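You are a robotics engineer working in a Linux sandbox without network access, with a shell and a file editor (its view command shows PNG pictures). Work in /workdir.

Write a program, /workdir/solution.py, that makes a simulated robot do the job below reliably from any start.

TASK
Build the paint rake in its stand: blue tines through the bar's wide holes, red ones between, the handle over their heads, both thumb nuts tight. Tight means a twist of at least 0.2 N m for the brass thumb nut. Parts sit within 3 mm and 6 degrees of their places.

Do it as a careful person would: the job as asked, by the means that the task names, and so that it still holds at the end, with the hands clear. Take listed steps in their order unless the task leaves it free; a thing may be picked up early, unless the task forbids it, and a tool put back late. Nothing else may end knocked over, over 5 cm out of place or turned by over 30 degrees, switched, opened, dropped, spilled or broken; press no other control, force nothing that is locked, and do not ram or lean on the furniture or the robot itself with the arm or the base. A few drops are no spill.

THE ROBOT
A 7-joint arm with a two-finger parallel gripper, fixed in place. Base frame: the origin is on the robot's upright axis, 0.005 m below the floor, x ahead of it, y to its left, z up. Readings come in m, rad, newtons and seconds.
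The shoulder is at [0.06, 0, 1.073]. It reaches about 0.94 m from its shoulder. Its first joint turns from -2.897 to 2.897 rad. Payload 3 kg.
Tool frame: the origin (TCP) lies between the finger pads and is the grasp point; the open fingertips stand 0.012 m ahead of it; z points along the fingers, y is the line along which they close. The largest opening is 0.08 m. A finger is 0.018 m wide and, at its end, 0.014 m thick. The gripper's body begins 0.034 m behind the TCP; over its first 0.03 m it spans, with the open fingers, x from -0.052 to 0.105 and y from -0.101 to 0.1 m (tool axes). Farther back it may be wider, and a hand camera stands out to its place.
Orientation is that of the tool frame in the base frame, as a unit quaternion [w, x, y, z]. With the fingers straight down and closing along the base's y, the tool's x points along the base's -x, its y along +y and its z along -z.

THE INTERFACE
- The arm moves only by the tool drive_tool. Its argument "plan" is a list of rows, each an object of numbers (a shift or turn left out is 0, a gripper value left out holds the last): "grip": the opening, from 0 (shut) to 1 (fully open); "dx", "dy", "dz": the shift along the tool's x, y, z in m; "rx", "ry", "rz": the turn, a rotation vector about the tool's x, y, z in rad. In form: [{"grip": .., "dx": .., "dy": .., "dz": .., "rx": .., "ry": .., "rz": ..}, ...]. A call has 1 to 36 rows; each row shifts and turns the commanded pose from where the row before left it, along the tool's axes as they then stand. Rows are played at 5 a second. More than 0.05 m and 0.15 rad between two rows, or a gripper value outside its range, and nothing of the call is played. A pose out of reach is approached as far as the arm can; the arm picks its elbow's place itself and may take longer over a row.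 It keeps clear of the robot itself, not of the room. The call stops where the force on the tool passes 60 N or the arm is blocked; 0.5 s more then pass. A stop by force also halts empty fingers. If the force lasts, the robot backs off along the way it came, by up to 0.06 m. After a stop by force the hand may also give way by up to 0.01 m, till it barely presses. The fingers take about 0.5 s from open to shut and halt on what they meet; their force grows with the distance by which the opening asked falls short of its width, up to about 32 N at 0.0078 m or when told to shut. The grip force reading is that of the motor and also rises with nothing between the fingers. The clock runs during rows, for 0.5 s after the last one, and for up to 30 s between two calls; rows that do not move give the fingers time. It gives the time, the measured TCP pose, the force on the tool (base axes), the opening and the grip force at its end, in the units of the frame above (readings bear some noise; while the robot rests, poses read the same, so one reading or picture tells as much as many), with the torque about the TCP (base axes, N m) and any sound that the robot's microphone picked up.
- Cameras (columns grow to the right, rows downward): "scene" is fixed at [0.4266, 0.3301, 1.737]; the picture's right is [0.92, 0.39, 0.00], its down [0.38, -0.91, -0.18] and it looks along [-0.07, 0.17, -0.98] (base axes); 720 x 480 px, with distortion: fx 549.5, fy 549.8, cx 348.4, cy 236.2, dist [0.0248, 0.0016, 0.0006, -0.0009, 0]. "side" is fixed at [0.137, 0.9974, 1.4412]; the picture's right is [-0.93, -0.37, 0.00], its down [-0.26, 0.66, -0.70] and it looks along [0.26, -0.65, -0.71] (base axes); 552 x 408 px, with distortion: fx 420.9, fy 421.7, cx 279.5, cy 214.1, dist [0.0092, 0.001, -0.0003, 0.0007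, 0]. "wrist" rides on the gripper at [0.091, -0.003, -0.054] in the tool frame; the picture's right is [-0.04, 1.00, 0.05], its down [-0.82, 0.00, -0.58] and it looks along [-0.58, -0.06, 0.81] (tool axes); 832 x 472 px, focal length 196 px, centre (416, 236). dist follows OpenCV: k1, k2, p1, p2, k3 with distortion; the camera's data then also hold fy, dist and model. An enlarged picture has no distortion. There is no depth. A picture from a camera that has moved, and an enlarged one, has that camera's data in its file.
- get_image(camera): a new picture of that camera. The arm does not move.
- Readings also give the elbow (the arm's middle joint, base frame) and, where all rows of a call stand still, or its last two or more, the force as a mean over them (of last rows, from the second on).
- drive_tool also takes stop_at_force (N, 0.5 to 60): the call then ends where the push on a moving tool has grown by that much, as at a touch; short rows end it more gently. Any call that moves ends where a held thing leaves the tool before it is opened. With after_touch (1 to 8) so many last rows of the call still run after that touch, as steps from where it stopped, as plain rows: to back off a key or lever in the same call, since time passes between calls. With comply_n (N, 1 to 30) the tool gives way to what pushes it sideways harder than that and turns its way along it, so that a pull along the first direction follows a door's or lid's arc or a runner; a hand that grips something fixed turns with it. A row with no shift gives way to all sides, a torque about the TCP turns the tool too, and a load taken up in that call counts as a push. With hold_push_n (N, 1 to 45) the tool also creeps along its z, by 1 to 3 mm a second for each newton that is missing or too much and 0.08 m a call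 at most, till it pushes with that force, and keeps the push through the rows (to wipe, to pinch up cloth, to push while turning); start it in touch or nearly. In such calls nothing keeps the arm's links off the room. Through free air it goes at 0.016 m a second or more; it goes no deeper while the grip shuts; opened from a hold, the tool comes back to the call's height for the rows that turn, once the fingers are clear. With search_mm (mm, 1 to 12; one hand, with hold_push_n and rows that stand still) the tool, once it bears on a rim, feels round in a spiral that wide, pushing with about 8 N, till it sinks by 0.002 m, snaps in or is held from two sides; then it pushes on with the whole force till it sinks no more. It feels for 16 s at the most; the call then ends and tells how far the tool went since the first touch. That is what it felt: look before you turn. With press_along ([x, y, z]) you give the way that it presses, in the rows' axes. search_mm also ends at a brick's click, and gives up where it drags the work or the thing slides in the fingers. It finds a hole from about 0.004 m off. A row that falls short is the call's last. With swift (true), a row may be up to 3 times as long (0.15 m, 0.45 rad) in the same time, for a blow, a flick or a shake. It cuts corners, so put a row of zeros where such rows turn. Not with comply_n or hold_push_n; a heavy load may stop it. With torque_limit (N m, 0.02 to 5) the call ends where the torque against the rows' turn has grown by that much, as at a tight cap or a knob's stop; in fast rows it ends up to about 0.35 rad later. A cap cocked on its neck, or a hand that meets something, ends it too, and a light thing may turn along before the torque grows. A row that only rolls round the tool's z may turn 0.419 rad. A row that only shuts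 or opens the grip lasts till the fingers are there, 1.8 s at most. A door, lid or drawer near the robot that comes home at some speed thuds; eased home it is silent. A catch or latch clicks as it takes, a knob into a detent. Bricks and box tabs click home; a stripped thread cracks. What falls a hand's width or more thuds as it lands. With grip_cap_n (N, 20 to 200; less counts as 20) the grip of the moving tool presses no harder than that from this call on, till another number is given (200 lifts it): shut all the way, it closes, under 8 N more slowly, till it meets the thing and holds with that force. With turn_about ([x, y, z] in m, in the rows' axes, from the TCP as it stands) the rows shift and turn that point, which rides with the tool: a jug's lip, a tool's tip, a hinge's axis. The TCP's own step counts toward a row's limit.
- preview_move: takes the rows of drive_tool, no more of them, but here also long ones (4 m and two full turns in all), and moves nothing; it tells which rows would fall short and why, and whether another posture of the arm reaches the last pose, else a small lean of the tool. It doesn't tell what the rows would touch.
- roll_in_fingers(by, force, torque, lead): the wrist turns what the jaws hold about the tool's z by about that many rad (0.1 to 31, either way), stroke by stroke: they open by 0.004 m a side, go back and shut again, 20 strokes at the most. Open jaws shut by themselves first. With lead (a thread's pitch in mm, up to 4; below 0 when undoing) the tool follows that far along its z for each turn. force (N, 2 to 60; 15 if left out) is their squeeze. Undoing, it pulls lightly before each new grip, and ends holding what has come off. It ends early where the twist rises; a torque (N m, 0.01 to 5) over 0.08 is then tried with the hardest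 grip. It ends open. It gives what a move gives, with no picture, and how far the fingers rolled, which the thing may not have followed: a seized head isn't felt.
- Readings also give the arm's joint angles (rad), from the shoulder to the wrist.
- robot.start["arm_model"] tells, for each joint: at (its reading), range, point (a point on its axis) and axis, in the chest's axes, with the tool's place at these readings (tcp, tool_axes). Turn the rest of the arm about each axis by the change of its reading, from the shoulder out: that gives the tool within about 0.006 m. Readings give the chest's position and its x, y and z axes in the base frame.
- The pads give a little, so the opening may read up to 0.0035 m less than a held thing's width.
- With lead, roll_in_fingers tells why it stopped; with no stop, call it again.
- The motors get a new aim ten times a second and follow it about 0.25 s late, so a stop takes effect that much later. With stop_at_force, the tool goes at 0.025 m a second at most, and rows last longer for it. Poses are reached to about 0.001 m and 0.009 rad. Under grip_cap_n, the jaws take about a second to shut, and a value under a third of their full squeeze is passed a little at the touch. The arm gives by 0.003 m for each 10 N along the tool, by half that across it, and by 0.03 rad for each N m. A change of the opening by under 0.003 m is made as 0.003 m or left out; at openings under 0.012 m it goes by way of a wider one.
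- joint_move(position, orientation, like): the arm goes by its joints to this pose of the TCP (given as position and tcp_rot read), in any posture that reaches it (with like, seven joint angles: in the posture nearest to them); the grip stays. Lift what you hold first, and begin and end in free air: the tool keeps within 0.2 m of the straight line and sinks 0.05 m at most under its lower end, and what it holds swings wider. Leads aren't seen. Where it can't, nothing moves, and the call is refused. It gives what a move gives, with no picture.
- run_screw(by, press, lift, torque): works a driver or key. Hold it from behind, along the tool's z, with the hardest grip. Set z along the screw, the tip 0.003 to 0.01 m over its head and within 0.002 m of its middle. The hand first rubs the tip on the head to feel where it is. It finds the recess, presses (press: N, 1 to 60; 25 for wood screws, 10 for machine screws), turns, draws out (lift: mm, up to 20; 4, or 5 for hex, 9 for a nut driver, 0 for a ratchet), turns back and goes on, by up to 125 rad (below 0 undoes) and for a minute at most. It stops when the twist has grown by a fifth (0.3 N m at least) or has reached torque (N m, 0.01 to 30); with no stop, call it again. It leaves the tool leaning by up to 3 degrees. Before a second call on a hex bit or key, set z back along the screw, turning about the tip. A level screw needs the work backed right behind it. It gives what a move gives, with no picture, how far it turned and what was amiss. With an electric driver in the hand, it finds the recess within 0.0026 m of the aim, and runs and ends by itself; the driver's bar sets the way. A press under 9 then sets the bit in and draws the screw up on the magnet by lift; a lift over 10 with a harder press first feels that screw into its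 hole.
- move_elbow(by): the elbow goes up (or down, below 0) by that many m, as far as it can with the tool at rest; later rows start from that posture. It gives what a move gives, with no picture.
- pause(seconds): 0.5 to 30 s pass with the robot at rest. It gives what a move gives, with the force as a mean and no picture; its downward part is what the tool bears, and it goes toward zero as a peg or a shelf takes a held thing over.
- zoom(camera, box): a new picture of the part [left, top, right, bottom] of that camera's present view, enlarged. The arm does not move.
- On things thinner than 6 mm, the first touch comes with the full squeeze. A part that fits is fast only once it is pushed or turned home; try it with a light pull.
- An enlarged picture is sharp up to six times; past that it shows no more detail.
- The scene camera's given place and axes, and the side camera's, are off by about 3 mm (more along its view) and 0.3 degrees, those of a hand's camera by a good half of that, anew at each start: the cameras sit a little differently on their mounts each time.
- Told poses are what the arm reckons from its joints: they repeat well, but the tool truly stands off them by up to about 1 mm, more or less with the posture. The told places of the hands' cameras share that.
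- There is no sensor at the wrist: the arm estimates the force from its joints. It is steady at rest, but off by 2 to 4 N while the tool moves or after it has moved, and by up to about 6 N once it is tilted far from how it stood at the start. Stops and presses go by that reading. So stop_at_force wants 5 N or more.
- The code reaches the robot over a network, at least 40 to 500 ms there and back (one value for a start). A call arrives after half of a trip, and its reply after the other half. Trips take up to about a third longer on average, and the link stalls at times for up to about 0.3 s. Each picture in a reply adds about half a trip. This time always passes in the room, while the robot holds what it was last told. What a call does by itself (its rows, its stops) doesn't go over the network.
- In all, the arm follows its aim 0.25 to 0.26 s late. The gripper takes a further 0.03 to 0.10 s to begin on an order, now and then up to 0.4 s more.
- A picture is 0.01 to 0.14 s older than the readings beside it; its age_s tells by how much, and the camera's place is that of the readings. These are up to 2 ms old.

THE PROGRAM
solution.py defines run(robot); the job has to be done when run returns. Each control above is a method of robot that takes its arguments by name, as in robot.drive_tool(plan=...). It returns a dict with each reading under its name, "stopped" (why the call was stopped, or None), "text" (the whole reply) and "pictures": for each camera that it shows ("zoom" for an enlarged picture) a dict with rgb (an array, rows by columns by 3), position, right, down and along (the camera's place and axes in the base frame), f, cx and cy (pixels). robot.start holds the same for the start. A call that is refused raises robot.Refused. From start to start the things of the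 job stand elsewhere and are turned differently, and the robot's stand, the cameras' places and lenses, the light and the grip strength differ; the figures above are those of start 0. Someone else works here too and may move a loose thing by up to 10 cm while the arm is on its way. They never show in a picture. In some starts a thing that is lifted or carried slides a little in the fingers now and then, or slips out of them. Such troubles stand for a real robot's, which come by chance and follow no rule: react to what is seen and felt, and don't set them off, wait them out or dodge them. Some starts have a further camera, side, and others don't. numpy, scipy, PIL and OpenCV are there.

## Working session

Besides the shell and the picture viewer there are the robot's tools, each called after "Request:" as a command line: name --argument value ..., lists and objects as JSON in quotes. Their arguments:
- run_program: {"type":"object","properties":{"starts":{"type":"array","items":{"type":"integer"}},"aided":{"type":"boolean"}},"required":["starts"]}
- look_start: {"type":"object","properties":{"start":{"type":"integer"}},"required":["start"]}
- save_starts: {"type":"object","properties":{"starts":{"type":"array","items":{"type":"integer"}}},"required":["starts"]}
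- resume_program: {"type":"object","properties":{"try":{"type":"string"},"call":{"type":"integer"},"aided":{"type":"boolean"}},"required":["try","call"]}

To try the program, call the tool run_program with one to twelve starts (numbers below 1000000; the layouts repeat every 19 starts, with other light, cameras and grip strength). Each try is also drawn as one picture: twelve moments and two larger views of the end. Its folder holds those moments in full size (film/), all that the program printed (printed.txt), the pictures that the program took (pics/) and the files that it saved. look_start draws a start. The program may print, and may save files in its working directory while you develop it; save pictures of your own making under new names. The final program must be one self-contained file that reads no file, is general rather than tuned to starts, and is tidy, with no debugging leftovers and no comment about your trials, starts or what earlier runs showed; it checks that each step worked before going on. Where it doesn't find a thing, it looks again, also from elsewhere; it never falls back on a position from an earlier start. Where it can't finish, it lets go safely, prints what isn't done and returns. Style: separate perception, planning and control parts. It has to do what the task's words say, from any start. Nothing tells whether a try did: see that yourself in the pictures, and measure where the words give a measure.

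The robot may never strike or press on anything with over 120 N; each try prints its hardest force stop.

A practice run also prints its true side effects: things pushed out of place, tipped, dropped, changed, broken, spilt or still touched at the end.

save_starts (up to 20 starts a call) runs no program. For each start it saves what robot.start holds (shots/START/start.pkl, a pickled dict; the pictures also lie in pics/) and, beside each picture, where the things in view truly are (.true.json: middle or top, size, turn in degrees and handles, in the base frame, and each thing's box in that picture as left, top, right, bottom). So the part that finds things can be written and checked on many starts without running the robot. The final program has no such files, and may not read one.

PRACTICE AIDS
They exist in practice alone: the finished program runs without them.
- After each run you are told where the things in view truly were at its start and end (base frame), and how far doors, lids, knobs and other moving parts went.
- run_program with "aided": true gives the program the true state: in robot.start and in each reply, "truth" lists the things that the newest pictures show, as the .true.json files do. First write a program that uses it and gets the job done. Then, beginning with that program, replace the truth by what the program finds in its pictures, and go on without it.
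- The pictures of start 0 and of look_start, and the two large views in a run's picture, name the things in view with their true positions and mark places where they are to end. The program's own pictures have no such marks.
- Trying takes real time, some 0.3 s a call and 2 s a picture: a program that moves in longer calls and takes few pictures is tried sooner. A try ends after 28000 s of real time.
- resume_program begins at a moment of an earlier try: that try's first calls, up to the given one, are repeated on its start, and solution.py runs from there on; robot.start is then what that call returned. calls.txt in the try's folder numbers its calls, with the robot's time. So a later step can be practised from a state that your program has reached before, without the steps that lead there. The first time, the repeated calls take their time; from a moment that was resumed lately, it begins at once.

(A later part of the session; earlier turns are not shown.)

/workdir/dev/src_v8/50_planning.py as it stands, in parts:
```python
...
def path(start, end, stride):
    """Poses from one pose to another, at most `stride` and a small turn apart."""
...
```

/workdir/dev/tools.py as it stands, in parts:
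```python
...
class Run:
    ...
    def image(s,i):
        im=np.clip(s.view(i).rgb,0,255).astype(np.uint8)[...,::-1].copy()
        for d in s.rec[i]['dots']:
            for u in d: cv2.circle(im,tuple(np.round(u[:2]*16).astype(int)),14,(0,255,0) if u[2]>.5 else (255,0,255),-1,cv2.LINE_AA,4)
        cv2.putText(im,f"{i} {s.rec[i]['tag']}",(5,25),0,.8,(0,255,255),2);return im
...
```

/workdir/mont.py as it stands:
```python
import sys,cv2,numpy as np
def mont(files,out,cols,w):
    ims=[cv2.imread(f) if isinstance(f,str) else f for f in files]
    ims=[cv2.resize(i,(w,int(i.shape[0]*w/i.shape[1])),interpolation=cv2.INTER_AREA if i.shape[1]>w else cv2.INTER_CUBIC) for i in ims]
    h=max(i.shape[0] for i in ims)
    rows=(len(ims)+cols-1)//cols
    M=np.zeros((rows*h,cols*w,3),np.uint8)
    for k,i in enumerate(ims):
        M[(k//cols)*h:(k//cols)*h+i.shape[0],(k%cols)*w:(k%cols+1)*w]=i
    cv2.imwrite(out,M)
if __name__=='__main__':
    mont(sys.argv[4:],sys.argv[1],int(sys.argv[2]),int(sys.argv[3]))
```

```bash
cd /workdir && cat src/65_bench.py src/30_fit.py
```

```text
# =============================================================================
# Control: looking for things
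# =============================================================================

class Bench:
    """Knows where things were last seen, and takes the camera there to look again."""

    def __init__(self, robot):
        self.robot = robot
        self.table = robot.pose.p[2] - 300
        self.scale = np.ones(3)
        self.middle = robot.pose.at_height(self.table).p
        self.seen = {}              # the things on the table, by kind
        self.bar = None             # once it is in the stand
        self.stand = None           # as last seen under the bar
        self.fitted = []            # (kind, seat) of what sits on the bar
        self.load = None            # the kind of part in the fingers
        self.grip = None            # its pose in the tool's frame
        self.stock = {}             # the colour of the tine in each seat of the block
        self.clutter = np.zeros((0, 3))
        self.spots = []             # places known to be on the table

    def held(self, tool=None):
        """The part in the fingers, with the tool where it is or at another pose."""
        return Part(SHAPES[self.load], (tool or self.robot.pose) @ self.grip, self.scale)

    def level(self, *goals):
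        """The height at which the hand and its load clear the work, turned as now or as at the goals."""
        hangs = [FINGERTIP]
        for tool in (self.robot.aim, *goals):
            hangs.append(tool.p[2] - tool(CAMERA.corners())[:, 2].min())
            hangs.append(tool.p[2] - self.held(tool).foot if self.load else 0)
        near = self.clutter[np.linalg.norm((self.clutter - self.middle)[:, :2], axis=1) < 250]
        rake_top = self.table + (SEAT + BAR_TOP + HEAD_TOP + GRIP_TOP) * self.scale[2]
        return near[:, 2].max(initial=rake_top) + max(hangs) + 5

    def go(self, goal, opening=None):
        self.robot.travel(goal, self.level(goal), opening)

    def look(self, points=None, margin=12):
        """A view past the part in the fingers."""
        view = self.robot.look(points, margin)
        return replace(view, load=self.held(view.hand.pose) if self.load else None)

    def rake(self, *kinds):
        """What sits on the bar, or those of it that are of some kinds."""
        return [self.bar.carrying(kind, seat) for kind, seat in self.fitted if kind in kinds or not kinds]

    def things(self):
        things = list(chain(*self.seen.values()))
        things += [block.carrying("head", seat) for block in self.seen.get("block", ())
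                   for seat in BLOCK_SEATS if self.stock.get(seat, True)]
        return things + ([self.bar, self.bar.carrying("stand", -Z * SEAT)] + self.rake() if self.bar else [])

    def neighbours(self, part):
        return [thing for thing in self.things() if length(thing.pose.p - part.pose.p) > 8]

    def obstacles(self, target=None):
        """Points of everything on the table, or of all that the hand could meet on its way to a target."""
        if target is None:
            return np.vstack([self.clutter] + [thing.hull() for thing in self.things()])
        points = np.vstack([self.clutter] + [thing.hull() for thing in self.neighbours(target)])
        return points[points[:, 2] > target.foot + 2]

    def note(self, kind, part):
        """Keeps in mind where a part has been seen, put or lost."""
        others = [nut for nut in self.seen["nut"] if length(nut.middle - part.middle) > 20] if kind == "nut" else []
        self.seen[kind] = [part] + others

    def take(self, kind, part):
        """Keeps in mind that a part has been picked up, and that its place is free."""
        self.load, self.grip = kind, settled_grip(self.robot.pose, part)
        self.seen[kind] = self.seen.get(kind, [])[1:]
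        if kind in PLATES and part.foot < self.table + 3 and part.pose.tilt < 0.05:
            self.spots += [spot + share * (self.middle - spot) for share in (0, 0.15, 0.3)
                           for spot in part.at([(x, 0, 0) for x in range(-105, 106, 35)])]

    def vantage(self, points, facing, height, ahead):
        """The pose from which the camera sees some points, at a height that clears the work."""
        target = np.append(points[:, :2].mean(0), points[:, 2].min())
        return viewpoint(target, facing, max(height, self.level(tool_at(target, facing)) - target[2]), ahead)

    def look_at(self, points, facing, height, ahead=0.25, margin=12):
        """Takes the camera above some points and returns a view of them."""
        self.go(self.vantage(points, facing, height, ahead), None if self.load else WIDEST)
        return self.look(points, margin)

    def hidden_share(self, part, eye):
        return np.mean(np.any([thing.hides(part.hull(), eye) for thing in self.neighbours(part)], axis=0))

    def look_closely(self, part, facings, ahead):
        """A close view of a part, from the first of some facings at which other things don't hide it."""
        def drawback(index):
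            eye = (self.vantage(part.corners(), facings[index], 165, ahead) @ self.robot.mount).p
            return 0.03 * index + np.mean([self.hidden_share(part, eye + 15 * heading(yaw)) for yaw in all_round(90)])

        return self.look_at(part.corners(), facings[min(range(len(facings)), key=drawback)], 165, ahead, 30)

    def sweep(self, height):
        """Wide views of both cameras, with the hand at several places above the work."""
        facing = bearing(self.middle)
        for aside, back in ((0, 0), (-250, 0), (250, 0), (0, 200), (-400, 200), (400, 200)):
            target = self.middle + aside * heading(facing + np.pi / 2) - back * heading(facing)
            if length((target - SHOULDER)[:2]) > 350:
                self.robot.travel(viewpoint(target, bearing(target), height), self.table + height)
                yield self.look()
                yield self.robot.look_from_above()

    def find_bar(self, overview):
        """The bar at its true height and size, from two views of it."""
        for view in chain([overview], self.sweep(300)):
            for rough, ahead in product(sight_bar(view, self.table, self.scale, 0.35)[:1], (0.25, 0.55)):
                self.robot.move(viewpoint(rough.pose.p, facing_across(rough), 300, ahead), opening=WIDEST)
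                closer = self.robot.look()
                for again in sight_bar(closer, self.table, self.scale, 0.35):
                    bar = triangulate((view, rough), (closer, again))
                    trace('bar', closer, bar)
                    if bar:
                        return bar
        raise Failure("the bar was not found")

    def survey(self):
        """Measures the table's height, the kit's size and the camera's mount, and maps the bench."""
        robot = self.robot
        robot.mount_error = np.zeros(6)
        overview = robot.look_from_above()
        bar, sightings = self.find_bar(overview), []
        for pose in calibration_poses(bar):
            robot.move(pose)
            view = robot.look(bar.corners(), 25)
            for found in sight_bar(view, bar.pose.p[2], bar.scale, 0.15, bar)[:1]:
                found = fit([view], found, freedom(3, 3, 3, 0.01, 0.01, 0.02, 0.02, 0.1), 3)
                bar = turned_towards(found, bar.pose.yaw)
                sightings.append((view, bar))
                trace('  sighting', view, bar)
        require(len(sightings) >= 5, "the bar was lost from sight")
        robot.mount_error, bar = calibrate(sightings)
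        trace('calibrated', robot.mount_error[:3], robot.mount_error[3:] * 1000, bar, bar.scale * 100)
        require(bar.support > 0.6, "the views of the bar disagree")
        self.table, self.scale, self.middle = bar.pose.p[2], bar.scale, bar.pose.p
        self.clutter = np.zeros((0, 3))
        self.seen = {kind: detect(overview, kind, self.middle, self.scale)[:count]
                     for kind, count in (("stand", 1), ("handle", 1), ("block", 1), ("nut", 2))}
        self.seen["bar"] = [bar]
        trace('survey', overview, *chain(*self.seen.values()))
        stand = self.locate("stand")
        self.middle = stand.pose.p
        self.map_clutter(viewpoint(self.middle, facing_across(stand), 270, 0))

    def map_clutter(self, pose):
        views = []
        for shift in ((0, 0, 0), (0, 35, 0), (35, 0, 0)):
            self.robot.move(pose @ Pose(p=np.array(shift, float)))
            views.append(self.robot.look())
            trace('  scan', views[-1])
        points = raised_points(views, self.table)
        self.clutter = points[KDTree(self.obstacles()[:, :2]).query(points[:, :2])[0] > 20]
        trace('clutter', len(points), len(self.clutter))

    def candidates(self, view, kind):
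        """Loose parts of a kind in a view, the likeliest first."""
        standing = detect(view, kind, self.robot.pose.at_height(self.table).p, self.scale)
        dropped = [replace(part, support=part.support - 0.1)
                   for part in detect_dropped(view, kind, self.table, self.scale)]
        parts = []
        for part in sorted(standing + dropped, key=lambda part: -part.support):
            in_range = length(part.middle - self.middle) < 650 and length((part.middle - SHOULDER)[:2]) > 280
            if in_range and not any(in_line(view, part, other) for other in parts + self.rake(kind)):
                parts.append(part)
        trace('  candidates', kind, view, *parts)
        return parts

    def inspect(self, kind, guess, facing):
        """Looks closely at the place where a part was seen.  Returns the part, or None."""
        view = self.look_closely(guess, either_side(facing, 0, 0.7, 1.4, 2.1, 2.8), 0.6 if kind == "nut" else 0.25)
        found = confirmed(view, kind, [guess, upturned(guess)] if kind == "nut" else [guess])
        if not found or found[0].support < (0.8 if kind in TUMBLES else 0.7):
            found = self.candidates(view, kind) or found
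        trace('inspect', kind, view, *(found or [None, guess]))
        if not found:
            return None
        views, part = [view], found[0]
        if part.pose.tilt > 0.001 or abs(part.foot - self.table) > 3 or kind == "nut" and part.support < 0.88:
            turns = (2.6,) if kind in PLATES else (1.2, 1.8, 2.4)
            views.append(self.look_closely(part, either_side(facing_and_lean(self.robot.aim)[0], *turns), 0.5))
            part = tumbled_part(views, kind, part, self.table)
            trace('  two views', view, part, part.foot - self.table)
            trace('  two views', views[1], part)
            if part.support < 0.65 or part.foot < self.table - 5:
                return None
            part = part.standing_on(self.table) if part.foot < self.table + 2.5 else part
            if part.pose.tilt > (0.12 if kind == "nut" else 0.02):
                return part
        return fit(views, part.placed(upright(part.pose.p, part.pose.yaw)), LYING, 2)

    def search(self, point):
        """Views of the table round a point, from all sides."""
        for turned in (0, np.pi, np.pi / 2, -np.pi / 2):
            yield self.look_at(circle(np.append(point[:2], self.table), 190)[0], bearing(point) + turned, 240, 0.4)

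    def guesses(self, kind):
        """Where a part may be: where it was last seen, near there, or anywhere on the bench."""
        views, tried = self.sweep(270), []
        if self.seen.get(kind):
            last = self.seen[kind].pop(0)
            yield last
            views = chain(self.search(last.pose.p), views)
        for view in views:
            fresh = [part for part in self.candidates(view, kind)
                     if sum(length(part.middle - place) < 15 for place in tried) < 2][:3]
            tried += [part.middle for part in fresh]
            yield from fresh

    def locate(self, kind, facing=None):
        """A loose part of this kind, freshly measured."""
        for guess in self.guesses(kind):
            usual = bearing(guess.pose.p) if kind in ("nut", *SHAFT_RADII) else facing_across(guess)
            part = self.inspect(kind, guess, usual if facing is None else facing)
            if part:
                self.note(kind, part)
                self.clutter = self.clutter[KDTree(part.hull()[:, :2]).query(self.clutter[:, :2])[0] > 20]
                return part
        raise Failure(f"the {kind}{' tine' * (kind in SHAFT_RADII)} was not found")

    def last_look(self, kind, part):
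        """The part under the open fingers, or None if it is not as thought.  One that is hidden is taken on trust."""
        view, neighbours = self.look(part.corners()), self.neighbours(part)
        if self.hidden_share(part, view.camera.p) > (0.8 if kind in PLATES else 0.2):
            return part
        seen = fit([view], part, sliding(part), 3, neighbours)
        trace('  last look', view, seen, seen.pose.p - part.pose.p)
        if kind == "nut" and fit([view], upturned(part), RESTING, 3, neighbours).support > seen.support + 0.12:
            return None
        return seen if seen.support > 0.5 and (kind not in SHAFT_RADII or head_colour(view, seen) == kind) else None

    def take_stock(self):
        """Sees, from two places, which tines stand in the block."""
        block = self.locate("block", self.bar.pose.yaw)
        steep = self.look(block.corners())
        slanting = self.look_at(block.corners(), self.bar.pose.yaw, 165, 0.6)
        self.stock = {seat: tine_in_block([slanting, steep], block, seat, expected=self.stock.get(seat, True))
                      for seat in BLOCK_SEATS}
        trace('stock', slanting, block, list(self.stock.values()))

    def track_bar(self, view, *others):
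        """Follows the bar in the stand.  Tells whether the view shows it where it was."""
        bar = fit([view], self.bar, freedom(2, 2, 0.5, yaw=0.02), 2.5, self.rake() + list(others))
        trace('  track bar', view, bar, self.bar.pose.inverse()(bar.pose.p))
        if bar.support > 0.5:
            self.bar = bar
        return bar.support > 0.5

    def inspect_rake(self):
        """A view of the whole rake, which is looked for if the stand has been moved."""
        for _ in range(2):
            stand = self.bar.carrying("stand", -Z * SEAT)
            view = self.look_at(np.vstack([stand.corners(), self.bar.corners()]), facing_across(stand), 160, 0.27)
            self.stand = fit([view], stand, LYING, 4, [self.bar] + self.rake())
            trace('  track stand', view, self.stand)
            if self.stand.support > 0.35:
                self.bar = self.bar.carrying("bar", X * self.bar.local(self.stand.pose.p))
                if self.track_bar(view, self.stand):
                    return view
            self.seen["loaded stand"] = [self.bar.carrying("loaded stand", -Z * SEAT)]
            stand = turned_towards(self.locate("loaded stand"), self.bar.pose.yaw)
            self.bar, self.seen["loaded stand"] = stand.carrying("bar", Z * SEAT), []
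        raise Failure("the bar is not in the stand")


# =============================================================================
# Perception: pictures, and fitting models to their edges
# =============================================================================

# Brightness and two colour differences, the latter stressed: shadows have little colour.
EDGE_COLOURS = np.array([[0.4, 0.4, 0.2], [0.8, -0.8, 0], [0.35, 0.35, -0.7]], np.float32)


@dataclass(frozen=True)
class View:
    """A picture without distortion, its camera, the hand as it stood, and what that held."""
    rgb: np.ndarray
    camera: Pose
    focal: float
    centre: np.ndarray
    hand: Part
    load: Part = None

    def project(self, points):
        local = self.camera.inverse()(points)
        return self.centre + self.focal * local[..., :2] / np.maximum(local[..., 2:], 1.0)

    def rays(self, pixels):
        flat = (np.asarray(pixels, float) - self.centre) / self.focal
        return unit(np.concatenate([flat, np.ones_like(flat[..., :1])], -1) @ self.camera.R.T)

    def on_level(self, pixels, z):
        rays = self.rays(pixels)
        return self.camera.p + rays * (z - self.camera.p[2]) / np.minimum(rays[..., 2:], -0.02)

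    def pixel_size(self, points):
        return np.maximum(self.camera.inverse()(points)[..., 2], 1.0) / self.focal

    def frames(self, points, margin=3):
        pixels = self.project(points)
        return ((pixels > margin) & (pixels < np.array(self.rgb.shape[1::-1]) - 1 - margin)).all(-1)

    def shows(self, points):
        hidden = [part.hides(points, self.camera.p) for part in (self.hand, self.load) if part]
        return self.frames(points) & ~np.any(hidden, axis=0)

    def sample(self, pixels):
        """Colours at a two-dimensional array of pixel positions."""
        pixels = pixels.astype(np.float32)
        return cv2.remap(self.rgb, pixels[..., 0], pixels[..., 1], cv2.INTER_LINEAR,
                         borderMode=cv2.BORDER_REPLICATE)

    def colours(self, points):
        return self.sample(self.project(points)[None])[0]

    def corrected(self, mount_error):
        return replace(self, camera=self.camera.nudged(mount_error))


def make_view(picture, hand):
    rgb, focal = picture["rgb"].astype(np.float32), picture["f"]
    centre = np.array([picture["cx"], picture["cy"]]) - 0.5
    if picture.get("dist") is not None:
        lens = np.array([[focal, 0, centre[0]], [0, picture.get("fy", focal), centre[1]], [0, 0, 1]])
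        ideal = np.array([[focal, 0, centre[0]], [0, focal, centre[1]], [0, 0, 1]])
        rgb = cv2.undistort(rgb, lens, np.array(picture["dist"], float), None, ideal)
    axes = np.column_stack([picture["right"], picture["down"], picture["along"]])
    camera = Pose(Rotation.from_matrix(axes).as_matrix(), 1000 * np.array(picture["position"]))
    return View(rgb, camera, focal, centre, hand)


class EdgeMatch:
    """For each visible point of a part's outline, the likeliest edge within `reach` of it."""

    def __init__(self, view, part, reach, others=()):
        eye = view.camera.p
        outlines = [solid.outline(part.local(eye)) for solid in part.shape]
        points, tangents = (np.vstack(column) for column in zip(*outlines))
        weights = np.repeat([solid.weight for solid in part.shape], [len(line[0]) for line in outlines])
        world = part.at(points)
        seen = view.shows(world)
        for thing in (part, *others):
            seen &= ~thing.hides(world, eye)
        self.view, self.points, self.weights, world = view, points[seen], weights[seen], world[seen]
        pixels = view.project(world)
        along = unit(view.project(part.at(self.points + 0.1 * tangents[seen])) - pixels)
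        self.normals = along[:, ::-1] * [1, -1]
        self.targets, self.strength = pixels, np.zeros(len(pixels))
        self.pixel = view.pixel_size(world)
        self.reach = np.clip(reach / self.pixel, 2.0, 60.0)
        if len(pixels):
            self._search(pixels, along)

    def _search(self, pixels, along):
        half = int(np.ceil(self.reach.max())) + 3
        steps = np.arange(-half, half + 1.0)
        line = pixels[:, None] + steps[None, :, None] * self.normals[:, None]
        profile = np.mean([self.view.sample(line + side * along[:, None]) for side in (-1, 0, 1)], 0)
        slope = np.linalg.norm(gaussian_filter1d(profile @ EDGE_COLOURS.T, 1.0, 1, order=1), axis=2)
        peaks = (slope >= np.roll(slope, 1, 1)) & (slope > np.roll(slope, -1, 1))
        distance = np.abs(steps) / self.reach[:, None]
        merit = np.sqrt(slope) * np.exp(-distance ** 2) * (peaks & (distance <= 1))
        rows, best = np.arange(len(pixels)), np.clip(merit.argmax(1), 1, 2 * half - 1)
        before, peak, after = (slope[rows, best + k] for k in (-1, 0, 1))
        fraction = np.clip(0.5 * (after - before) / np.maximum(2 * peak - before - after, 1e-6), -1, 1)
        self.targets = pixels + (steps[best] + fraction)[:, None] * self.normals
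        self.strength = np.clip((peak - 1.0) / 2.0, 0, 1) * (merit[rows, best] > 0)

    def misses(self, part, view=None):
        """Signed distances in pixels from the outline to the edges found."""
        pixels = (view or self.view).project(part.at(self.points))
        return ((pixels - self.targets) * self.normals).sum(1)

    def hits(self, part):
        return self.strength * (np.abs(self.misses(part)) < np.maximum(0.8, 0.45 / self.pixel))


def robust_solve(misses, matches, freedom, start):
    """Parameters that make misses(parameters) small; `freedom` is their likely size."""
    weights = np.concatenate([m.weights * m.strength for m in matches])
    tolerance = np.concatenate([m.reach for m in matches]) / 3
    free = np.flatnonzero(freedom)
    values = start.copy()
    for _ in range(2):
        errors = misses(values)
        slopes = np.column_stack([(misses(values + 1e-3 * freedom * np.eye(len(values))[i]) - errors) / 1e-3
                                  for i in free])
        step = np.zeros(len(free))
        for widening in (3, 2, 1.5, 1, 1):
            trust = weights / (1 + ((errors + slopes @ step) / (widening * tolerance)) ** 2) ** 2
            weighted = slopes.T * trust / tolerance ** 2
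            step = -np.linalg.solve(weighted @ slopes + np.eye(len(free)),
                                    weighted @ errors + values[free] / freedom[free])
        values[free] += step * freedom[free]
    return values


def freedom(x=0, y=0, z=0, roll=0, pitch=0, yaw=0, width=0, height=0):
    return np.array([x, y, z, roll, pitch, yaw, width, height], float)


def fit(views, guess, free, reach, others=()):
    """The part moved, within its freedom, so that its outline lies on the views' edges."""
    step = np.zeros(8)
    for distance in np.geomspace(reach, 0.8, 2 + int(2 * np.log2(reach / 0.8))):
        matches = [EdgeMatch(view, guess.nudged(step), distance, others) for view in views]
        if sum(len(m.points) for m in matches) < 10:
            return replace(guess, support=0.0)
        step = robust_solve(lambda s: np.concatenate([m.misses(guess.nudged(s)) for m in matches]),
                            matches, free, step)
    part = guess.nudged(step)
    return replace(part, support=sum(m.hits(part) @ m.weights for m in matches)
                   / sum(m.weights.sum() for m in matches))


def calibrate(sightings):
    """The error of the hand camera's mount, and the bar, from (view, bar) pairs."""
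    first = sightings[0][1]
    guess = first.placed(upright(first.pose.p, first.pose.yaw))
    free = np.concatenate([freedom(20, 20, 20, yaw=0.1, width=0.1, height=0.1), [3] * 3, [0.005] * 3])
    values = np.zeros(14)
    matches = [EdgeMatch(view, bar, 1.0) for view, bar in sightings]

    def misses(v):
        return np.concatenate([m.misses(guess.nudged(v[:8]), view.corrected(v[8:]))
                               for m, (view, _) in zip(matches, sightings)])

    for slack in (0.02, 0.1, 0.4):
        values = robust_solve(lambda v: slack * misses(v), matches, free, values)
    for reach in (1.5, 1.0, 0.8):
        matches = [EdgeMatch(view.corrected(values[8:]), guess.nudged(values[:8]), reach)
                   for view, _ in sightings]
        values = robust_solve(misses, matches, free, values)
    bar = guess.nudged(values[:8])
    supports = sorted(fit([view.corrected(values[8:])], bar, freedom(1, 1, 1), 1.5).support for view, _ in sightings)
    return values[8:], replace(bar, support=supports[1])
```

```bash
cd /workdir && cat src/20_shapes.py && cat dev/tools.py lg.sh build.sh
```

```text
# =============================================================================
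# Perception: models of the parts
# =============================================================================

FROM_ABOVE = 1000 * (X + Z)


class Box:
    """A solid block.  Its outline leaves out `margin` at each end of an edge."""

    def __init__(self, xs, ys, zs, weight=1.0, margin=1.5):
        self.low, self.high = np.sort(np.array([xs, ys, zs], float)).T
        self.weight = weight
        points, tangents = [], []
        for axis in range(3):
            span = self.high[axis] - self.low[axis]
            count = int(np.clip(span / 3, 2, 30))
            along = np.linspace(self.low[axis] + margin, self.high[axis] - margin, count)
            for corner in self.corners():
                if corner[axis] == self.low[axis]:
                    edge = np.tile(corner, (count, 1))
                    edge[:, axis] = along
                    points.append(edge)
                    tangents.append(np.tile(np.eye(3)[axis], (count, 1)))
        self.edges = np.vstack(points), np.vstack(tangents)

    def corners(self):
        return np.array(np.meshgrid(*zip(self.low, self.high))).reshape(3, -1).T

    def outline(self, eye):
        return self.edges

    def hides(self, points, eye):
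        enter, leave = slab(points, eye - points, self.low + 0.05, self.high - 0.05)
        return np.maximum(enter.max(1), 0) < np.minimum(leave.min(1), 1)


class Cylinder:
    """A solid upright cylinder or cone.  `rims` tells which of its ends show an edge."""

    def __init__(self, x, radii, zs, weight=1.0, rims=(0, 1)):
        self.centre, self.radii, self.zs = X * x, np.ones(2) * radii, zs
        self.weight, self.rims = weight, rims

    def ring(self, end):
        return circle(self.centre + Z * self.zs[end], self.radii[end])

    def corners(self):
        return np.vstack([self.ring(end)[0] for end in (0, 1)])

    def outline(self, eye):
        low, high = self.zs
        flare = (self.radii[1] - self.radii[0]) / (high - low)
        sight = eye - self.centre
        cosine = (self.radii[0] + flare * (sight[2] - low)) / max(length(sight[:2]), 1e-6)
        spread = np.arccos(np.clip(cosine, -1, 1))
        count = int(np.clip((high - low) / 1.5, 3, 16)) if abs(cosine) < 1 else 0
        rises = (high - low) * np.linspace(0.15, 0.85, count)
        lines = [self.ring(end) for end in self.rims]
        for angle in np.arctan2(sight[1], sight[0]) + np.array([-spread, spread]):
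            spoke = heading(angle)
            foot, slope = self.centre + Z * low + self.radii[0] * spoke, Z + flare * spoke
            lines.append((foot + np.outer(rises, slope), np.tile(slope, (count, 1))))
        return tuple(np.vstack(column) for column in zip(*lines))

    def hides(self, points, eye):
        start, ray = points - self.centre, eye - points
        a = (ray[:, :2] ** 2).sum(1) + 1e-9
        b = (start[:, :2] * ray[:, :2]).sum(1)
        c = (start[:, :2] ** 2).sum(1) - (self.radii.min() - 0.05) ** 2
        root = np.sqrt(np.maximum(b * b - a * c, 0))
        enter, leave = slab(start[:, 2], ray[:, 2], self.zs[0] + 0.05, self.zs[1] - 0.05)
        enter, leave = np.maximum(enter, (-b - root) / a), np.minimum(leave, (-b + root) / a)
        return np.maximum(enter, 0) < np.minimum(leave, 1)


class Ring:
    """A round edge, such as the rim of a hole, in a face that looks up (side 1) or down (side -1)."""

    def __init__(self, x, radius, z, weight=1.5, side=1):
        self.points, self.tangents = circle(np.array([x, 0, z], float), radius)
        self.weight, self.side = weight, side

    def corners(self):
        return self.points

    def outline(self, eye):
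        facing = self.side * (eye[2] - self.points[:, 2]) > 0
        return self.points[facing], self.tangents[facing]

    def hides(self, points, eye):
        return np.zeros(len(points), bool)


def slab(start, ray, low, high):
    """Where rays enter and leave the space between two planes."""
    ray = np.where(np.abs(ray) < 1e-9, 1e-9, ray)
    first, second = (low - start) / ray, (high - start) / ray
    return np.minimum(first, second), np.maximum(first, second)


def circle(centre, radius):
    angles = np.linspace(0, 2 * np.pi, int(np.clip(5 * radius, 16, 48)), endpoint=False)
    spokes = np.column_stack([np.cos(angles), np.sin(angles), 0 * angles])
    return centre + radius * spokes, np.cross(Z, spokes)


# The kit's proportions.  Its true size, across and in height, is measured.
HOLE_XS = (-70, -42, -14, 14, 42, 70)
STUD_XS = (-100, 100)
BAR_WIDTH, BAR_TOP, STUD_TOP = 30, 14, 48
FOOT_TOP, SEAT, STAND_TOP = 8, 55, 64
GRIP_WIDTH, PLATE_TOP, GRIP_TOP = 18, 8, 40
HEAD_RADIUS, HEAD_TOP, SHAFT = 6.5, 12, 44
NUT_RADIUS, NUT_TOP, COLLAR = 12.8, 14, 2.8
HANDLE_SEAT, NUT_SEAT = (0, 0, BAR_TOP + HEAD_TOP), BAR_TOP + HEAD_TOP + PLATE_TOP
BLOCK_TOP = 50
BLOCK_SEATS = [(x, y, BLOCK_TOP) for x in (-40, 0, 40) for y in (-22, 22)]
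SHAFT_RADII = {"red": 2, "blue": 4}
PLATES = {"bar": BAR_TOP, "handle": PLATE_TOP}      # the long parts and their thickness


def tine_colour(x):
    """Blue tines go through the bar's wide holes."""
    return "blue" if abs(x) == max(HOLE_XS) else "red"


def stud_shape(x, foot, weight):
    return [Cylinder(x, 3, (foot, STUD_TOP - 3), weight, rims=()),
            Cylinder(x, (3, 1.9), (STUD_TOP - 3, STUD_TOP), weight / 2, rims=(1,))]


def hole_shape(x, radius, top):
    return [Ring(x, radius, top), Ring(x, radius, 0, side=-1)]


def tine_shape(radius):
    return HEAD + [Cylinder(0, radius, (6 - SHAFT, 0), rims=()),
                   Cylinder(0, (0.3 * radius, radius), (-SHAFT, 6 - SHAFT), 2, rims=(0,))]


HEAD = [Cylinder(0, HEAD_RADIUS, (0, HEAD_TOP - 1.2)), Ring(0, 5.6, HEAD_TOP, 0.6)]
STAND = [Box((-130.7, 130.7), (-34.8, 34.8), (0, FOOT_TOP), margin=3)] + [
    solid for end in (-1, 1) for solid in (
        Box((end * 95, end * 126.5), (-21, 21), (FOOT_TOP, SEAT)),
        Box((end * 121, end * 126.5), (-21, 21), (SEAT, STAND_TOP)),
        Box((end * 95, end * 121), (-21, -17.6), (SEAT, STAND_TOP)),
        Box((end * 95, end * 121), (17.6, 21), (SEAT, STAND_TOP)))]

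SHAPES = {
    "bar": [Box((-120, 120), (-15, 15), (0, BAR_TOP))]
    + [solid for x in STUD_XS for solid in stud_shape(x, BAR_TOP, 0.5)]
    + [rim for x in HOLE_XS for rim in hole_shape(x, SHAFT_RADII[tine_colour(x)] + 0.35, BAR_TOP)],
    "handle": [Box((-120, 120), (-15, 15), (0, PLATE_TOP)),
               Box((-50, 50), (-9, 9), (PLATE_TOP, GRIP_TOP), weight=0.01, margin=8)]
    + [rim for x in STUD_XS for rim in hole_shape(x, 3.75, PLATE_TOP)],
    "stand": STAND,
    "loaded stand": STAND + [Box((-120, 120), (-15, 15), (SEAT, SEAT + BAR_TOP))],
    "block": [Box((-57.5, 57.5), (-40, 40), (0, BLOCK_TOP))],
    "nut": [Cylinder(0, NUT_RADIUS, (COLLAR + 1, NUT_TOP - 1), 0.2), Cylinder(0, 9.1, (0, COLLAR + 1), 0.2, rims=()),
            Ring(0, 12, NUT_TOP, 1), Ring(0, 3.3, NUT_TOP),
            Ring(0, 12, COLLAR, 0.7, -1), Ring(0, 9.1, 0, 0.7, -1), Ring(0, 4.1, 0, 1, -1)],
    "stud": stud_shape(0, NUT_SEAT, 1),
    "head": HEAD,
    **{colour: tine_shape(radius) for colour, radius in SHAFT_RADII.items()},
}


@dataclass(frozen=True)
class Part:
    """A model at a pose.  `support` is the share of its outline that the pictures show."""
    shape: list
    pose: Pose
    scale: np.ndarray
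    support: float = 0.0

    def at(self, points):
        return self.pose(np.asarray(points, float) * self.scale)

    def local(self, points):
        return self.pose.inverse()(points) / self.scale

    def corners(self):
        return self.at(np.vstack([solid.corners() for solid in self.shape]))

    @property
    def middle(self):
        corners = self.corners()
        return (corners.min(0) + corners.max(0)) / 2

    @property
    def foot(self):
        return self.corners()[:, 2].min()

    def hull(self):
        """Points all along the part's edges and across its main face."""
        edges = [solid.outline(FROM_ABOVE)[0] for solid in self.shape]
        return np.vstack([self.corners(), *map(self.at, edges + [edges[0] * (1, share, 1) for share in (0.2, 0.6)])])

    def without_studs(self):
        return replace(self, shape=self.shape[:1]) if self.shape is SHAPES["bar"] else self

    def carrying(self, kind, point):
        """A part of another kind as it would sit at a point of this one."""
        return Part(SHAPES[kind], Pose(self.pose.R, self.at(point)), self.scale)

    def hides(self, points, eye):
        points, eye = self.local(points), self.local(eye)
        return np.any([solid.hides(points, eye) for solid in self.shape], axis=0)

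    def placed(self, pose):
        return replace(self, pose=pose)

    def standing_on(self, z):
        return self.placed(self.pose.shifted(Z * (z - self.foot)))

    def nudged(self, step):
        """step: a shift, a turn, and the growth across and in height."""
        return replace(self, pose=self.pose.nudged(step), scale=self.scale * (1 + step[[6, 6, 7]]))


FINGERTIP = 12


def hand_model(tool, opening):
    """The palm, the box on its back and the fingers."""
    half = opening / 2
    shape = [Box((-20, 20), (-101, 101), (-60, -34)), Box((-27, 27), (-101, 101), (-150, -60)),
             Box((-52, -20), (-16, 16), (-150, -43))]
    for side in (-1, 1):
        for inner, outer, zs in ((0, 14, (-5, FINGERTIP)), (9, 20, (-14, -5)), (12, 26, (-34, -14))):
            shape.append(Box((-10, 10), (side * (half + inner), side * (half + outer)), zs))
    return Part(shape, tool, np.ones(3))


import glob,json,pickle,os,sys,time
exec(''.join(open(f).read() for f in sorted(glob.glob('/workdir/src/*.py'))))
sys.path.insert(0,'/workdir')
from mont import mont
np.set_printoptions(precision=2,suppress=True,linewidth=200)
def truth(s):
    seen={}
    for f in glob.glob(f'/workdir/shots/{s}/pics/*.true.json'):
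        for th in json.load(open(f))['things']: seen[(th['name'],tuple(th['centre']))]=th
    return list(seen.values())
def true_scale(T):
    t=[q for q in T if 'rake stand' in q['name']][0]
    b=[q for q in T if 'rake bar' in q['name']][0]
    s=(t['size'][0]+b['size'][0])/.502;return np.array([s,s,(t['size'][2]+b['size'][2])/.112])
def true_parts(T,kind):
    sc=true_scale(T);name={'bar':'rake bar','stand':'rake stand','handle':'rake handle','nut':'thumb nut','block':'tine block','head':' tine'}[kind]
    out=[]
    for t in T:
        if t['name'].endswith(name):
            p=np.array(t['centre'])*1000;p[2]=t['foot_top_z'][0]*1000+(44*sc[2] if kind=='head' else 0)
            out.append(Part(SHAPES[kind],upright(p,np.radians(t['yaw'])),sc))
    return out
def tool_of(r):
    q=r['tcp_rot'];return Pose(Rotation.from_quat([q[1],q[2],q[3],q[0]]).as_matrix(),np.array(r['position'])*1000)
def draw(view,parts,reach=0.8,others=(),k=1):
    im=cv2.resize(np.clip(view.rgb,0,255).astype(np.uint8)[...,::-1],None,fx=k,fy=k,interpolation=cv2.INTER_CUBIC).copy()
    for part in parts:
        m=EdgeMatch(view,part,reach,others)
        for u,h in zip(view.project(part.at(m.points)),m.hits(part)):
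            cv2.circle(im,tuple(np.round(((u+.5)*k-.5)*16).astype(int)),16,(0,255,0) if h>.5 else (255,0,255),-1,cv2.LINE_AA,4)
    return im
def trace(*a): pass
class Run:
    def __init__(s,d):
        s.d=glob.glob(f'/workdir/runs/{d}')[0];s.rec=pickle.load(open(s.d+'/rec.pkl','rb'))
        s.files=[f for f in sorted(glob.glob(s.d+'/pics/*.png'),key=lambda f:int(os.path.basename(f).split('_')[0])) if not os.path.basename(f).startswith('000')]
    def view(s,i):
        r=s.rec[i];f=s.files[r['pic']];p=json.load(open(f[:-3]+'json'));p['rgb']=cv2.imread(f)[...,::-1]
        return replace(make_view(p,hand_model(Pose(*r['hand'][:2]),r['hand'][2])),camera=Pose(*r['cam']))
    def parts(s,i): return [Part(SHAPES.get(k),Pose(R,p),sc) for k,R,p,sc in s.rec[i]['parts']]
    def image(s,i):
        im=np.clip(s.view(i).rgb,0,255).astype(np.uint8)[...,::-1].copy()
        for d in s.rec[i]['dots']:
            for u in d: cv2.circle(im,tuple(np.round(u[:2]*16).astype(int)),14,(0,255,0) if u[2]>.5 else (255,0,255),-1,cv2.LINE_AA,4)
        cv2.putText(im,f"{i} {s.rec[i]['tag']}",(5,25),0,.8,(0,255,255),2);return im
import re
def state(run,call=None):
    run=run.replace('_','_start') if 'start' not in run else run
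    if call is None: call=max(int(re.findall(r'state_(\d+)',f)[0]) for f in glob.glob(f'/workdir/runs/{run}/state_*'))
    j,b,me,g,aim=eval(open(f'/workdir/runs/{run}/state_{call}.txt').read())
    B=Bench.__new__(Bench);vars(B).update(b);return B
#!/bin/bash
# lg.sh RUN [pattern] : the log without calls
f=$(ls -d /workdir/runs/${1/_/_start})/log.txt
grep -vE '^  #|^  truth|^      moved|^    settle|sighting|  scan' $f | grep -E "${2:-.}" | cut -c1-${W:-230}
#!/bin/bash
# build.sh dev [extra files] | final
cd /workdir
if [ "$1" = final ]; then cat src/*.py | grep -vE '^\s*trace\(' > solution.py
else shift; cat src/*.py "$@" dev/tracer.py > solution.py; fi
python3 -c "import ast;ast.parse(open('/workdir/solution.py').read())"
```

```bash
cd /workdir && ./lg.sh 049_161 | awk '/STEP the handle/{f=1} f' | head -70
```

```text
STEP the handle at call 156 real 193 cpu 12
  track stand [pic 40 rec 48] <stand [375.82 547.16 756.39] yaw 128.85 tilt 0.0 sup 0.65>
  track bar [pic 40 rec 49] <bar [376.6  547.23 811.67] yaw 128.84 tilt 0.0 sup 0.96> [-0.43  0.2  -0.04]
  candidates handle [pic 41 rec 50] <handle [590.89 281.68 756.71] yaw 158.56 tilt 0.0 sup 0.91>
inspect handle [pic 41 rec 51] <handle [590.89 281.68 756.71] yaw 158.56 tilt 0.0 sup 0.91>
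      option <[605.03 276.25 785.34] [176.86 -33.48   0.  ]> 35.77 stretch 529.23 room 40.08 cost 5.98
  last look [pic 42 rec 52] <handle [591.13 281.52 756.44] yaw 158.59 tilt 0.0 sup 0.99> [ 0.06 -0.21  0.18]
TROUBLE the handle a move was cut short (stopped in row 3: the held thing left the tool; the commanded pose is now the measured one)
AGAIN the handle at call 169 real 205 cpu 14
  track stand [pic 43 rec 53] <stand [375.85 546.98 756.21] yaw 128.81 tilt 0.0 sup 0.70>
  track bar [pic 43 rec 54] <bar [376.62 547.05 811.46] yaw 128.80 tilt 0.0 sup 0.95> [-0.43  0.1  -0.21]
inspect handle [pic 44 rec 55] <handle [594.09 286.7  756.71] yaw 158.18 tilt 0.0 sup 0.97>
      option <[608.05 281.15 785.62] [176.75 -34.06   0.  ]> 35.77 stretch 534.04 room 35.15 cost 5.93
  last look [pic 45 rec 56] <handle [594.99 288.46 756.51] yaw 158.17 tilt 0.0 sup 0.51> [ 0.87  1.73 -0.04]
  in hand [pic 46 rec 57] <handle [383.19 538.93 889.58] yaw 128.56 tilt 0.5 sup 0.71> [-14.72   0.    28.92] [-4.6   0.25 28.56] [0.02 0.59 0.05]
  down [ 0.1   1.4  11.01]
  in hand [pic 47 rec 58] <handle [377.69 544.75 896.06] yaw 128.84 tilt 5.1 sup 0.86> [-4.6   0.25 28.56] [-3.16  0.39 22.09] [ 0.03  6.14 -0.07]
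  down [ 0.14  0.98 18.5 ]
  in hand [pic 48 rec 59] <handle [378.07 546.3  895.08] yaw 129.30 tilt 6.2 sup 0.87> [-3.16  0.39 22.09] [-2.69  0.14 16.43] [-0.03 12.75 -0.52]
  down [-0.22  0.48 24.19]
  track stand [pic 49 rec 60] <stand [375.76 547.29 756.23] yaw 128.76 tilt 0.0 sup 0.51>
  track bar [pic 49 rec 61] <bar [377.06 546.69 811.48] yaw 128.80 tilt 0.0 sup 0.56> [-1.29 -0.11  0.02]
  in hand [pic 50 rec 62] <handle [376.79 547.87 891.62] yaw 128.85 tilt 16.2 sup 0.65> [-2.69  0.14 16.43] [-4.41  0.11 14.56] [-0.5 29.  -0.6]
  down [ 0.77  2.27 31.81]
  in hand [pic 51 rec 63] <handle [373.27 552.32 876.45] yaw 128.98 tilt 14.9 sup 0.46> [-4.41  0.11 14.56] [-4.22  0.22 29.6 ] [-0.58 44.13 -0.53]
TROUBLE the handle a move was cut short (stopped in row 3: the force on the tool passed its limit at 68 N (the readings are from after the stop); the commanded pose is now the measured one)
AGAIN the handle at call 229 real 311 cpu 17
  track stand [pic 52 rec 64] <stand [376.4  549.14 756.8 ] yaw 128.52 tilt 0.0 sup 0.03>
  candidates loaded stand [pic 53 rec 65]
inspect loaded stand [pic 53 rec 66] None <loaded stand [377.06 546.69 756.24] yaw 128.80 tilt 0.0 sup 0.00>
  candidates loaded stand [pic 54 rec 67]
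  candidates loaded stand [pic 55 rec 68]
  candidates loaded stand [pic 56 rec 69]
  candidates loaded stand [pic 57 rec 70]
  candidates loaded stand [pic 58 rec 71]
  candidates loaded stand [pic 59 rec 72]
  candidates loaded stand [pic 60 rec 73]
  candidates loaded stand [pic 61 rec 74] <loaded stand [369.34 544.9  756.71] yaw 128.66 tilt 0.0 sup 0.66> <loaded stand [353.44 564.94 756.71] yaw 128.40 tilt 0.0 sup 0.40>
  candidates loaded stand [pic 62 rec 75]
inspect loaded stand [pic 62 rec 76] None <loaded stand [369.34 544.9  756.71] yaw 128.66 tilt 0.0 sup 0.66>
  candidates loaded stand [pic 63 rec 77]
inspect loaded stand [pic 63 rec 78] None <loaded stand [353.44 564.94 756.71] yaw 128.40 tilt 0.0 sup 0.40>
  candidates loaded stand [pic 64 rec 79]
  candidates loaded stand [pic 65 rec 80]
  candidates loaded stand [pic 66 rec 81]
  candidates loaded stand [pic 67 rec 82] <loaded stand [369.43 544.89 756.71] yaw 128.66 tilt 0.0 sup 0.65>
  candidates loaded stand [pic 68 rec 83]
inspect loaded stand [pic 68 rec 84] None <loaded stand [369.43 544.89 756.71] yaw 128.66 tilt 0.0 sup 0.65>
  candidates loaded stand [pic 69 rec 85]
  candidates loaded stand [pic 70 rec 86] <loaded stand [373.94 539.41 756.71] yaw 128.79 tilt 0.0 sup 0.47>
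  candidates loaded stand [pic 71 rec 87]
  candidates loaded stand [pic 72 rec 88]
TROUBLE the handle the loaded stand was not found
AGAIN the handle at call 273 real 391 cpu 28
  track stand [pic 73 rec 89] <stand [376.01 547.31 755.24] yaw 129.04 tilt 0.0 sup 0.05>
  candidates loaded stand [pic 74 rec 90]
inspect loaded stand [pic 74 rec 91] None <loaded stand [377.06 546.69 756.24] yaw 128.80 tilt 0.0 sup 0.00>
  candidates loaded stand [pic 75 rec 92]
  candidates loaded stand [pic 76 rec 93]
  candidates loaded stand [pic 77 rec 94]
  candidates loaded stand [pic 78 rec 95]
  candidates loaded stand [pic 79 rec 96]
  candidates loaded stand [pic 80 rec 97]
  candidates loaded stand [pic 81 rec 98]
  candidates loaded stand [pic 82 rec 99] <loaded stand [369.35 544.94 756.71] yaw 128.67 tilt 0.0 sup 0.65>
  candidates loaded stand [pic 83 rec 100]
inspect loaded stand [pic 83 rec 101] None <loaded stand [369.35 544.94 756.71] yaw 128.67 tilt 0.0 sup 0.65>
  candidates loaded stand [pic 84 rec 102]
  candidates loaded stand [pic 85 rec 103]
  candidates loaded stand [pic 86 rec 104]
```

```bash
cd /workdir && for r in runs/049_* runs/039_*; do echo $r $(grep -E "last look.*(bar|handle)" $r/log.txt | grep -oE "(bar|handle)[^)]*sup[ =]*[0-9.]+" | sed -E 's/(bar|handle).*sup[ =]*/\1 /' | tr '\n' ' '); done; grep -m2 "last look" runs/049_start158/log.txt; grep -m3 "in hand" runs/049_start158/log.txt
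```

```text
runs/049_start147 bar 0.96 handle 0.17 handle 0.96
runs/049_start151 bar 0.96 handle 0.99
runs/049_start158 bar 0.99 handle 0.11 handle 0.98
runs/049_start159 bar 0.96 handle 0.97
runs/049_start160 bar 0.98 handle 0.98
runs/049_start161 bar 0.96 handle 0.99 handle 0.51
runs/049_start162 bar 0.96 handle 0.99
runs/049_start163 bar 0.97 handle 0.98
runs/049_start164 bar 0.96 handle 0.04 handle 0.99
runs/049_start165 bar 0.98 bar 0.84 bar 0.95 handle 1.00
runs/049_start166 bar 0.96 handle 0.99
runs/049_start167 bar 0.96 handle 1.00
runs/039_start135 bar 0.98 handle 0.13 handle 0.98
runs/039_start146 bar 0.96 handle 0.99
runs/039_start147 bar 0.97 handle 0.98
runs/039_start149 bar 0.89 handle 0.97
runs/039_start150 bar 0.99 handle 0.99
runs/039_start151 bar 0.95 handle 0.98
runs/039_start152 bar 0.96 handle 0.99
runs/039_start153 bar 0.98 handle 1.00
runs/039_start154 bar 0.97 handle 0.93
runs/039_start155 bar 0.96 handle 0.99
runs/039_start156 bar 0.98 handle 0.97
runs/039_start157 bar 0.98 bar 0.74 bar 0.98 handle 0.98
  last look [pic 16 rec 17] <bar [393.39 495.12 817.74] yaw 131.89 tilt 0.0 sup 0.99> [ 0.19  0.21 -0.41]
  last look [pic 22 rec 23] <head [247.53 664.21 872.78] yaw 121.99 tilt 0.0 sup 0.95> [-0.17  0.49  0.02]
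  in hand [pic 17 rec 18] <bar [485.43 582.09 918.48] yaw 144.76 tilt 0.4 sup 0.99> [ 0.11  0.   13.36] [-0.27 -0.28 12.9 ] [-0.03 -0.12  0.22]
  in hand [pic 23 rec 24] <blue [426.55 623.97 955.65] yaw 144.81 tilt 0.4 sup 0.95> [-0.   -0.   12.82] [ 0.02 -0.28 11.86] [-0.1   0.11  0.  ]
  in hand [pic 26 rec 28] <red [450.51 607.28 954.78] yaw 144.72 tilt 0.5 sup 0.94> [ 0.    0.   13.23] [ 0.1  -0.21 13.02] [0.08 0.29 0.  ]
```

```bash
cd /workdir && cat > /tmp/a.py <<'E'
import sys;sys.path.insert(0,'dev')
from tools import *
r=Run('049_start161')
ims=[r.image(i) for i in (52,56,57,58)]
cv2.imwrite('/tmp/x.png',np.vstack([np.hstack(ims[:2]),np.hstack(ims[2:])]))
E
python3 /tmp/a.py; grep -n "truth" runs/049_start161/log.txt | head -3 | cut -c1-300
```

```text
(no output)
```

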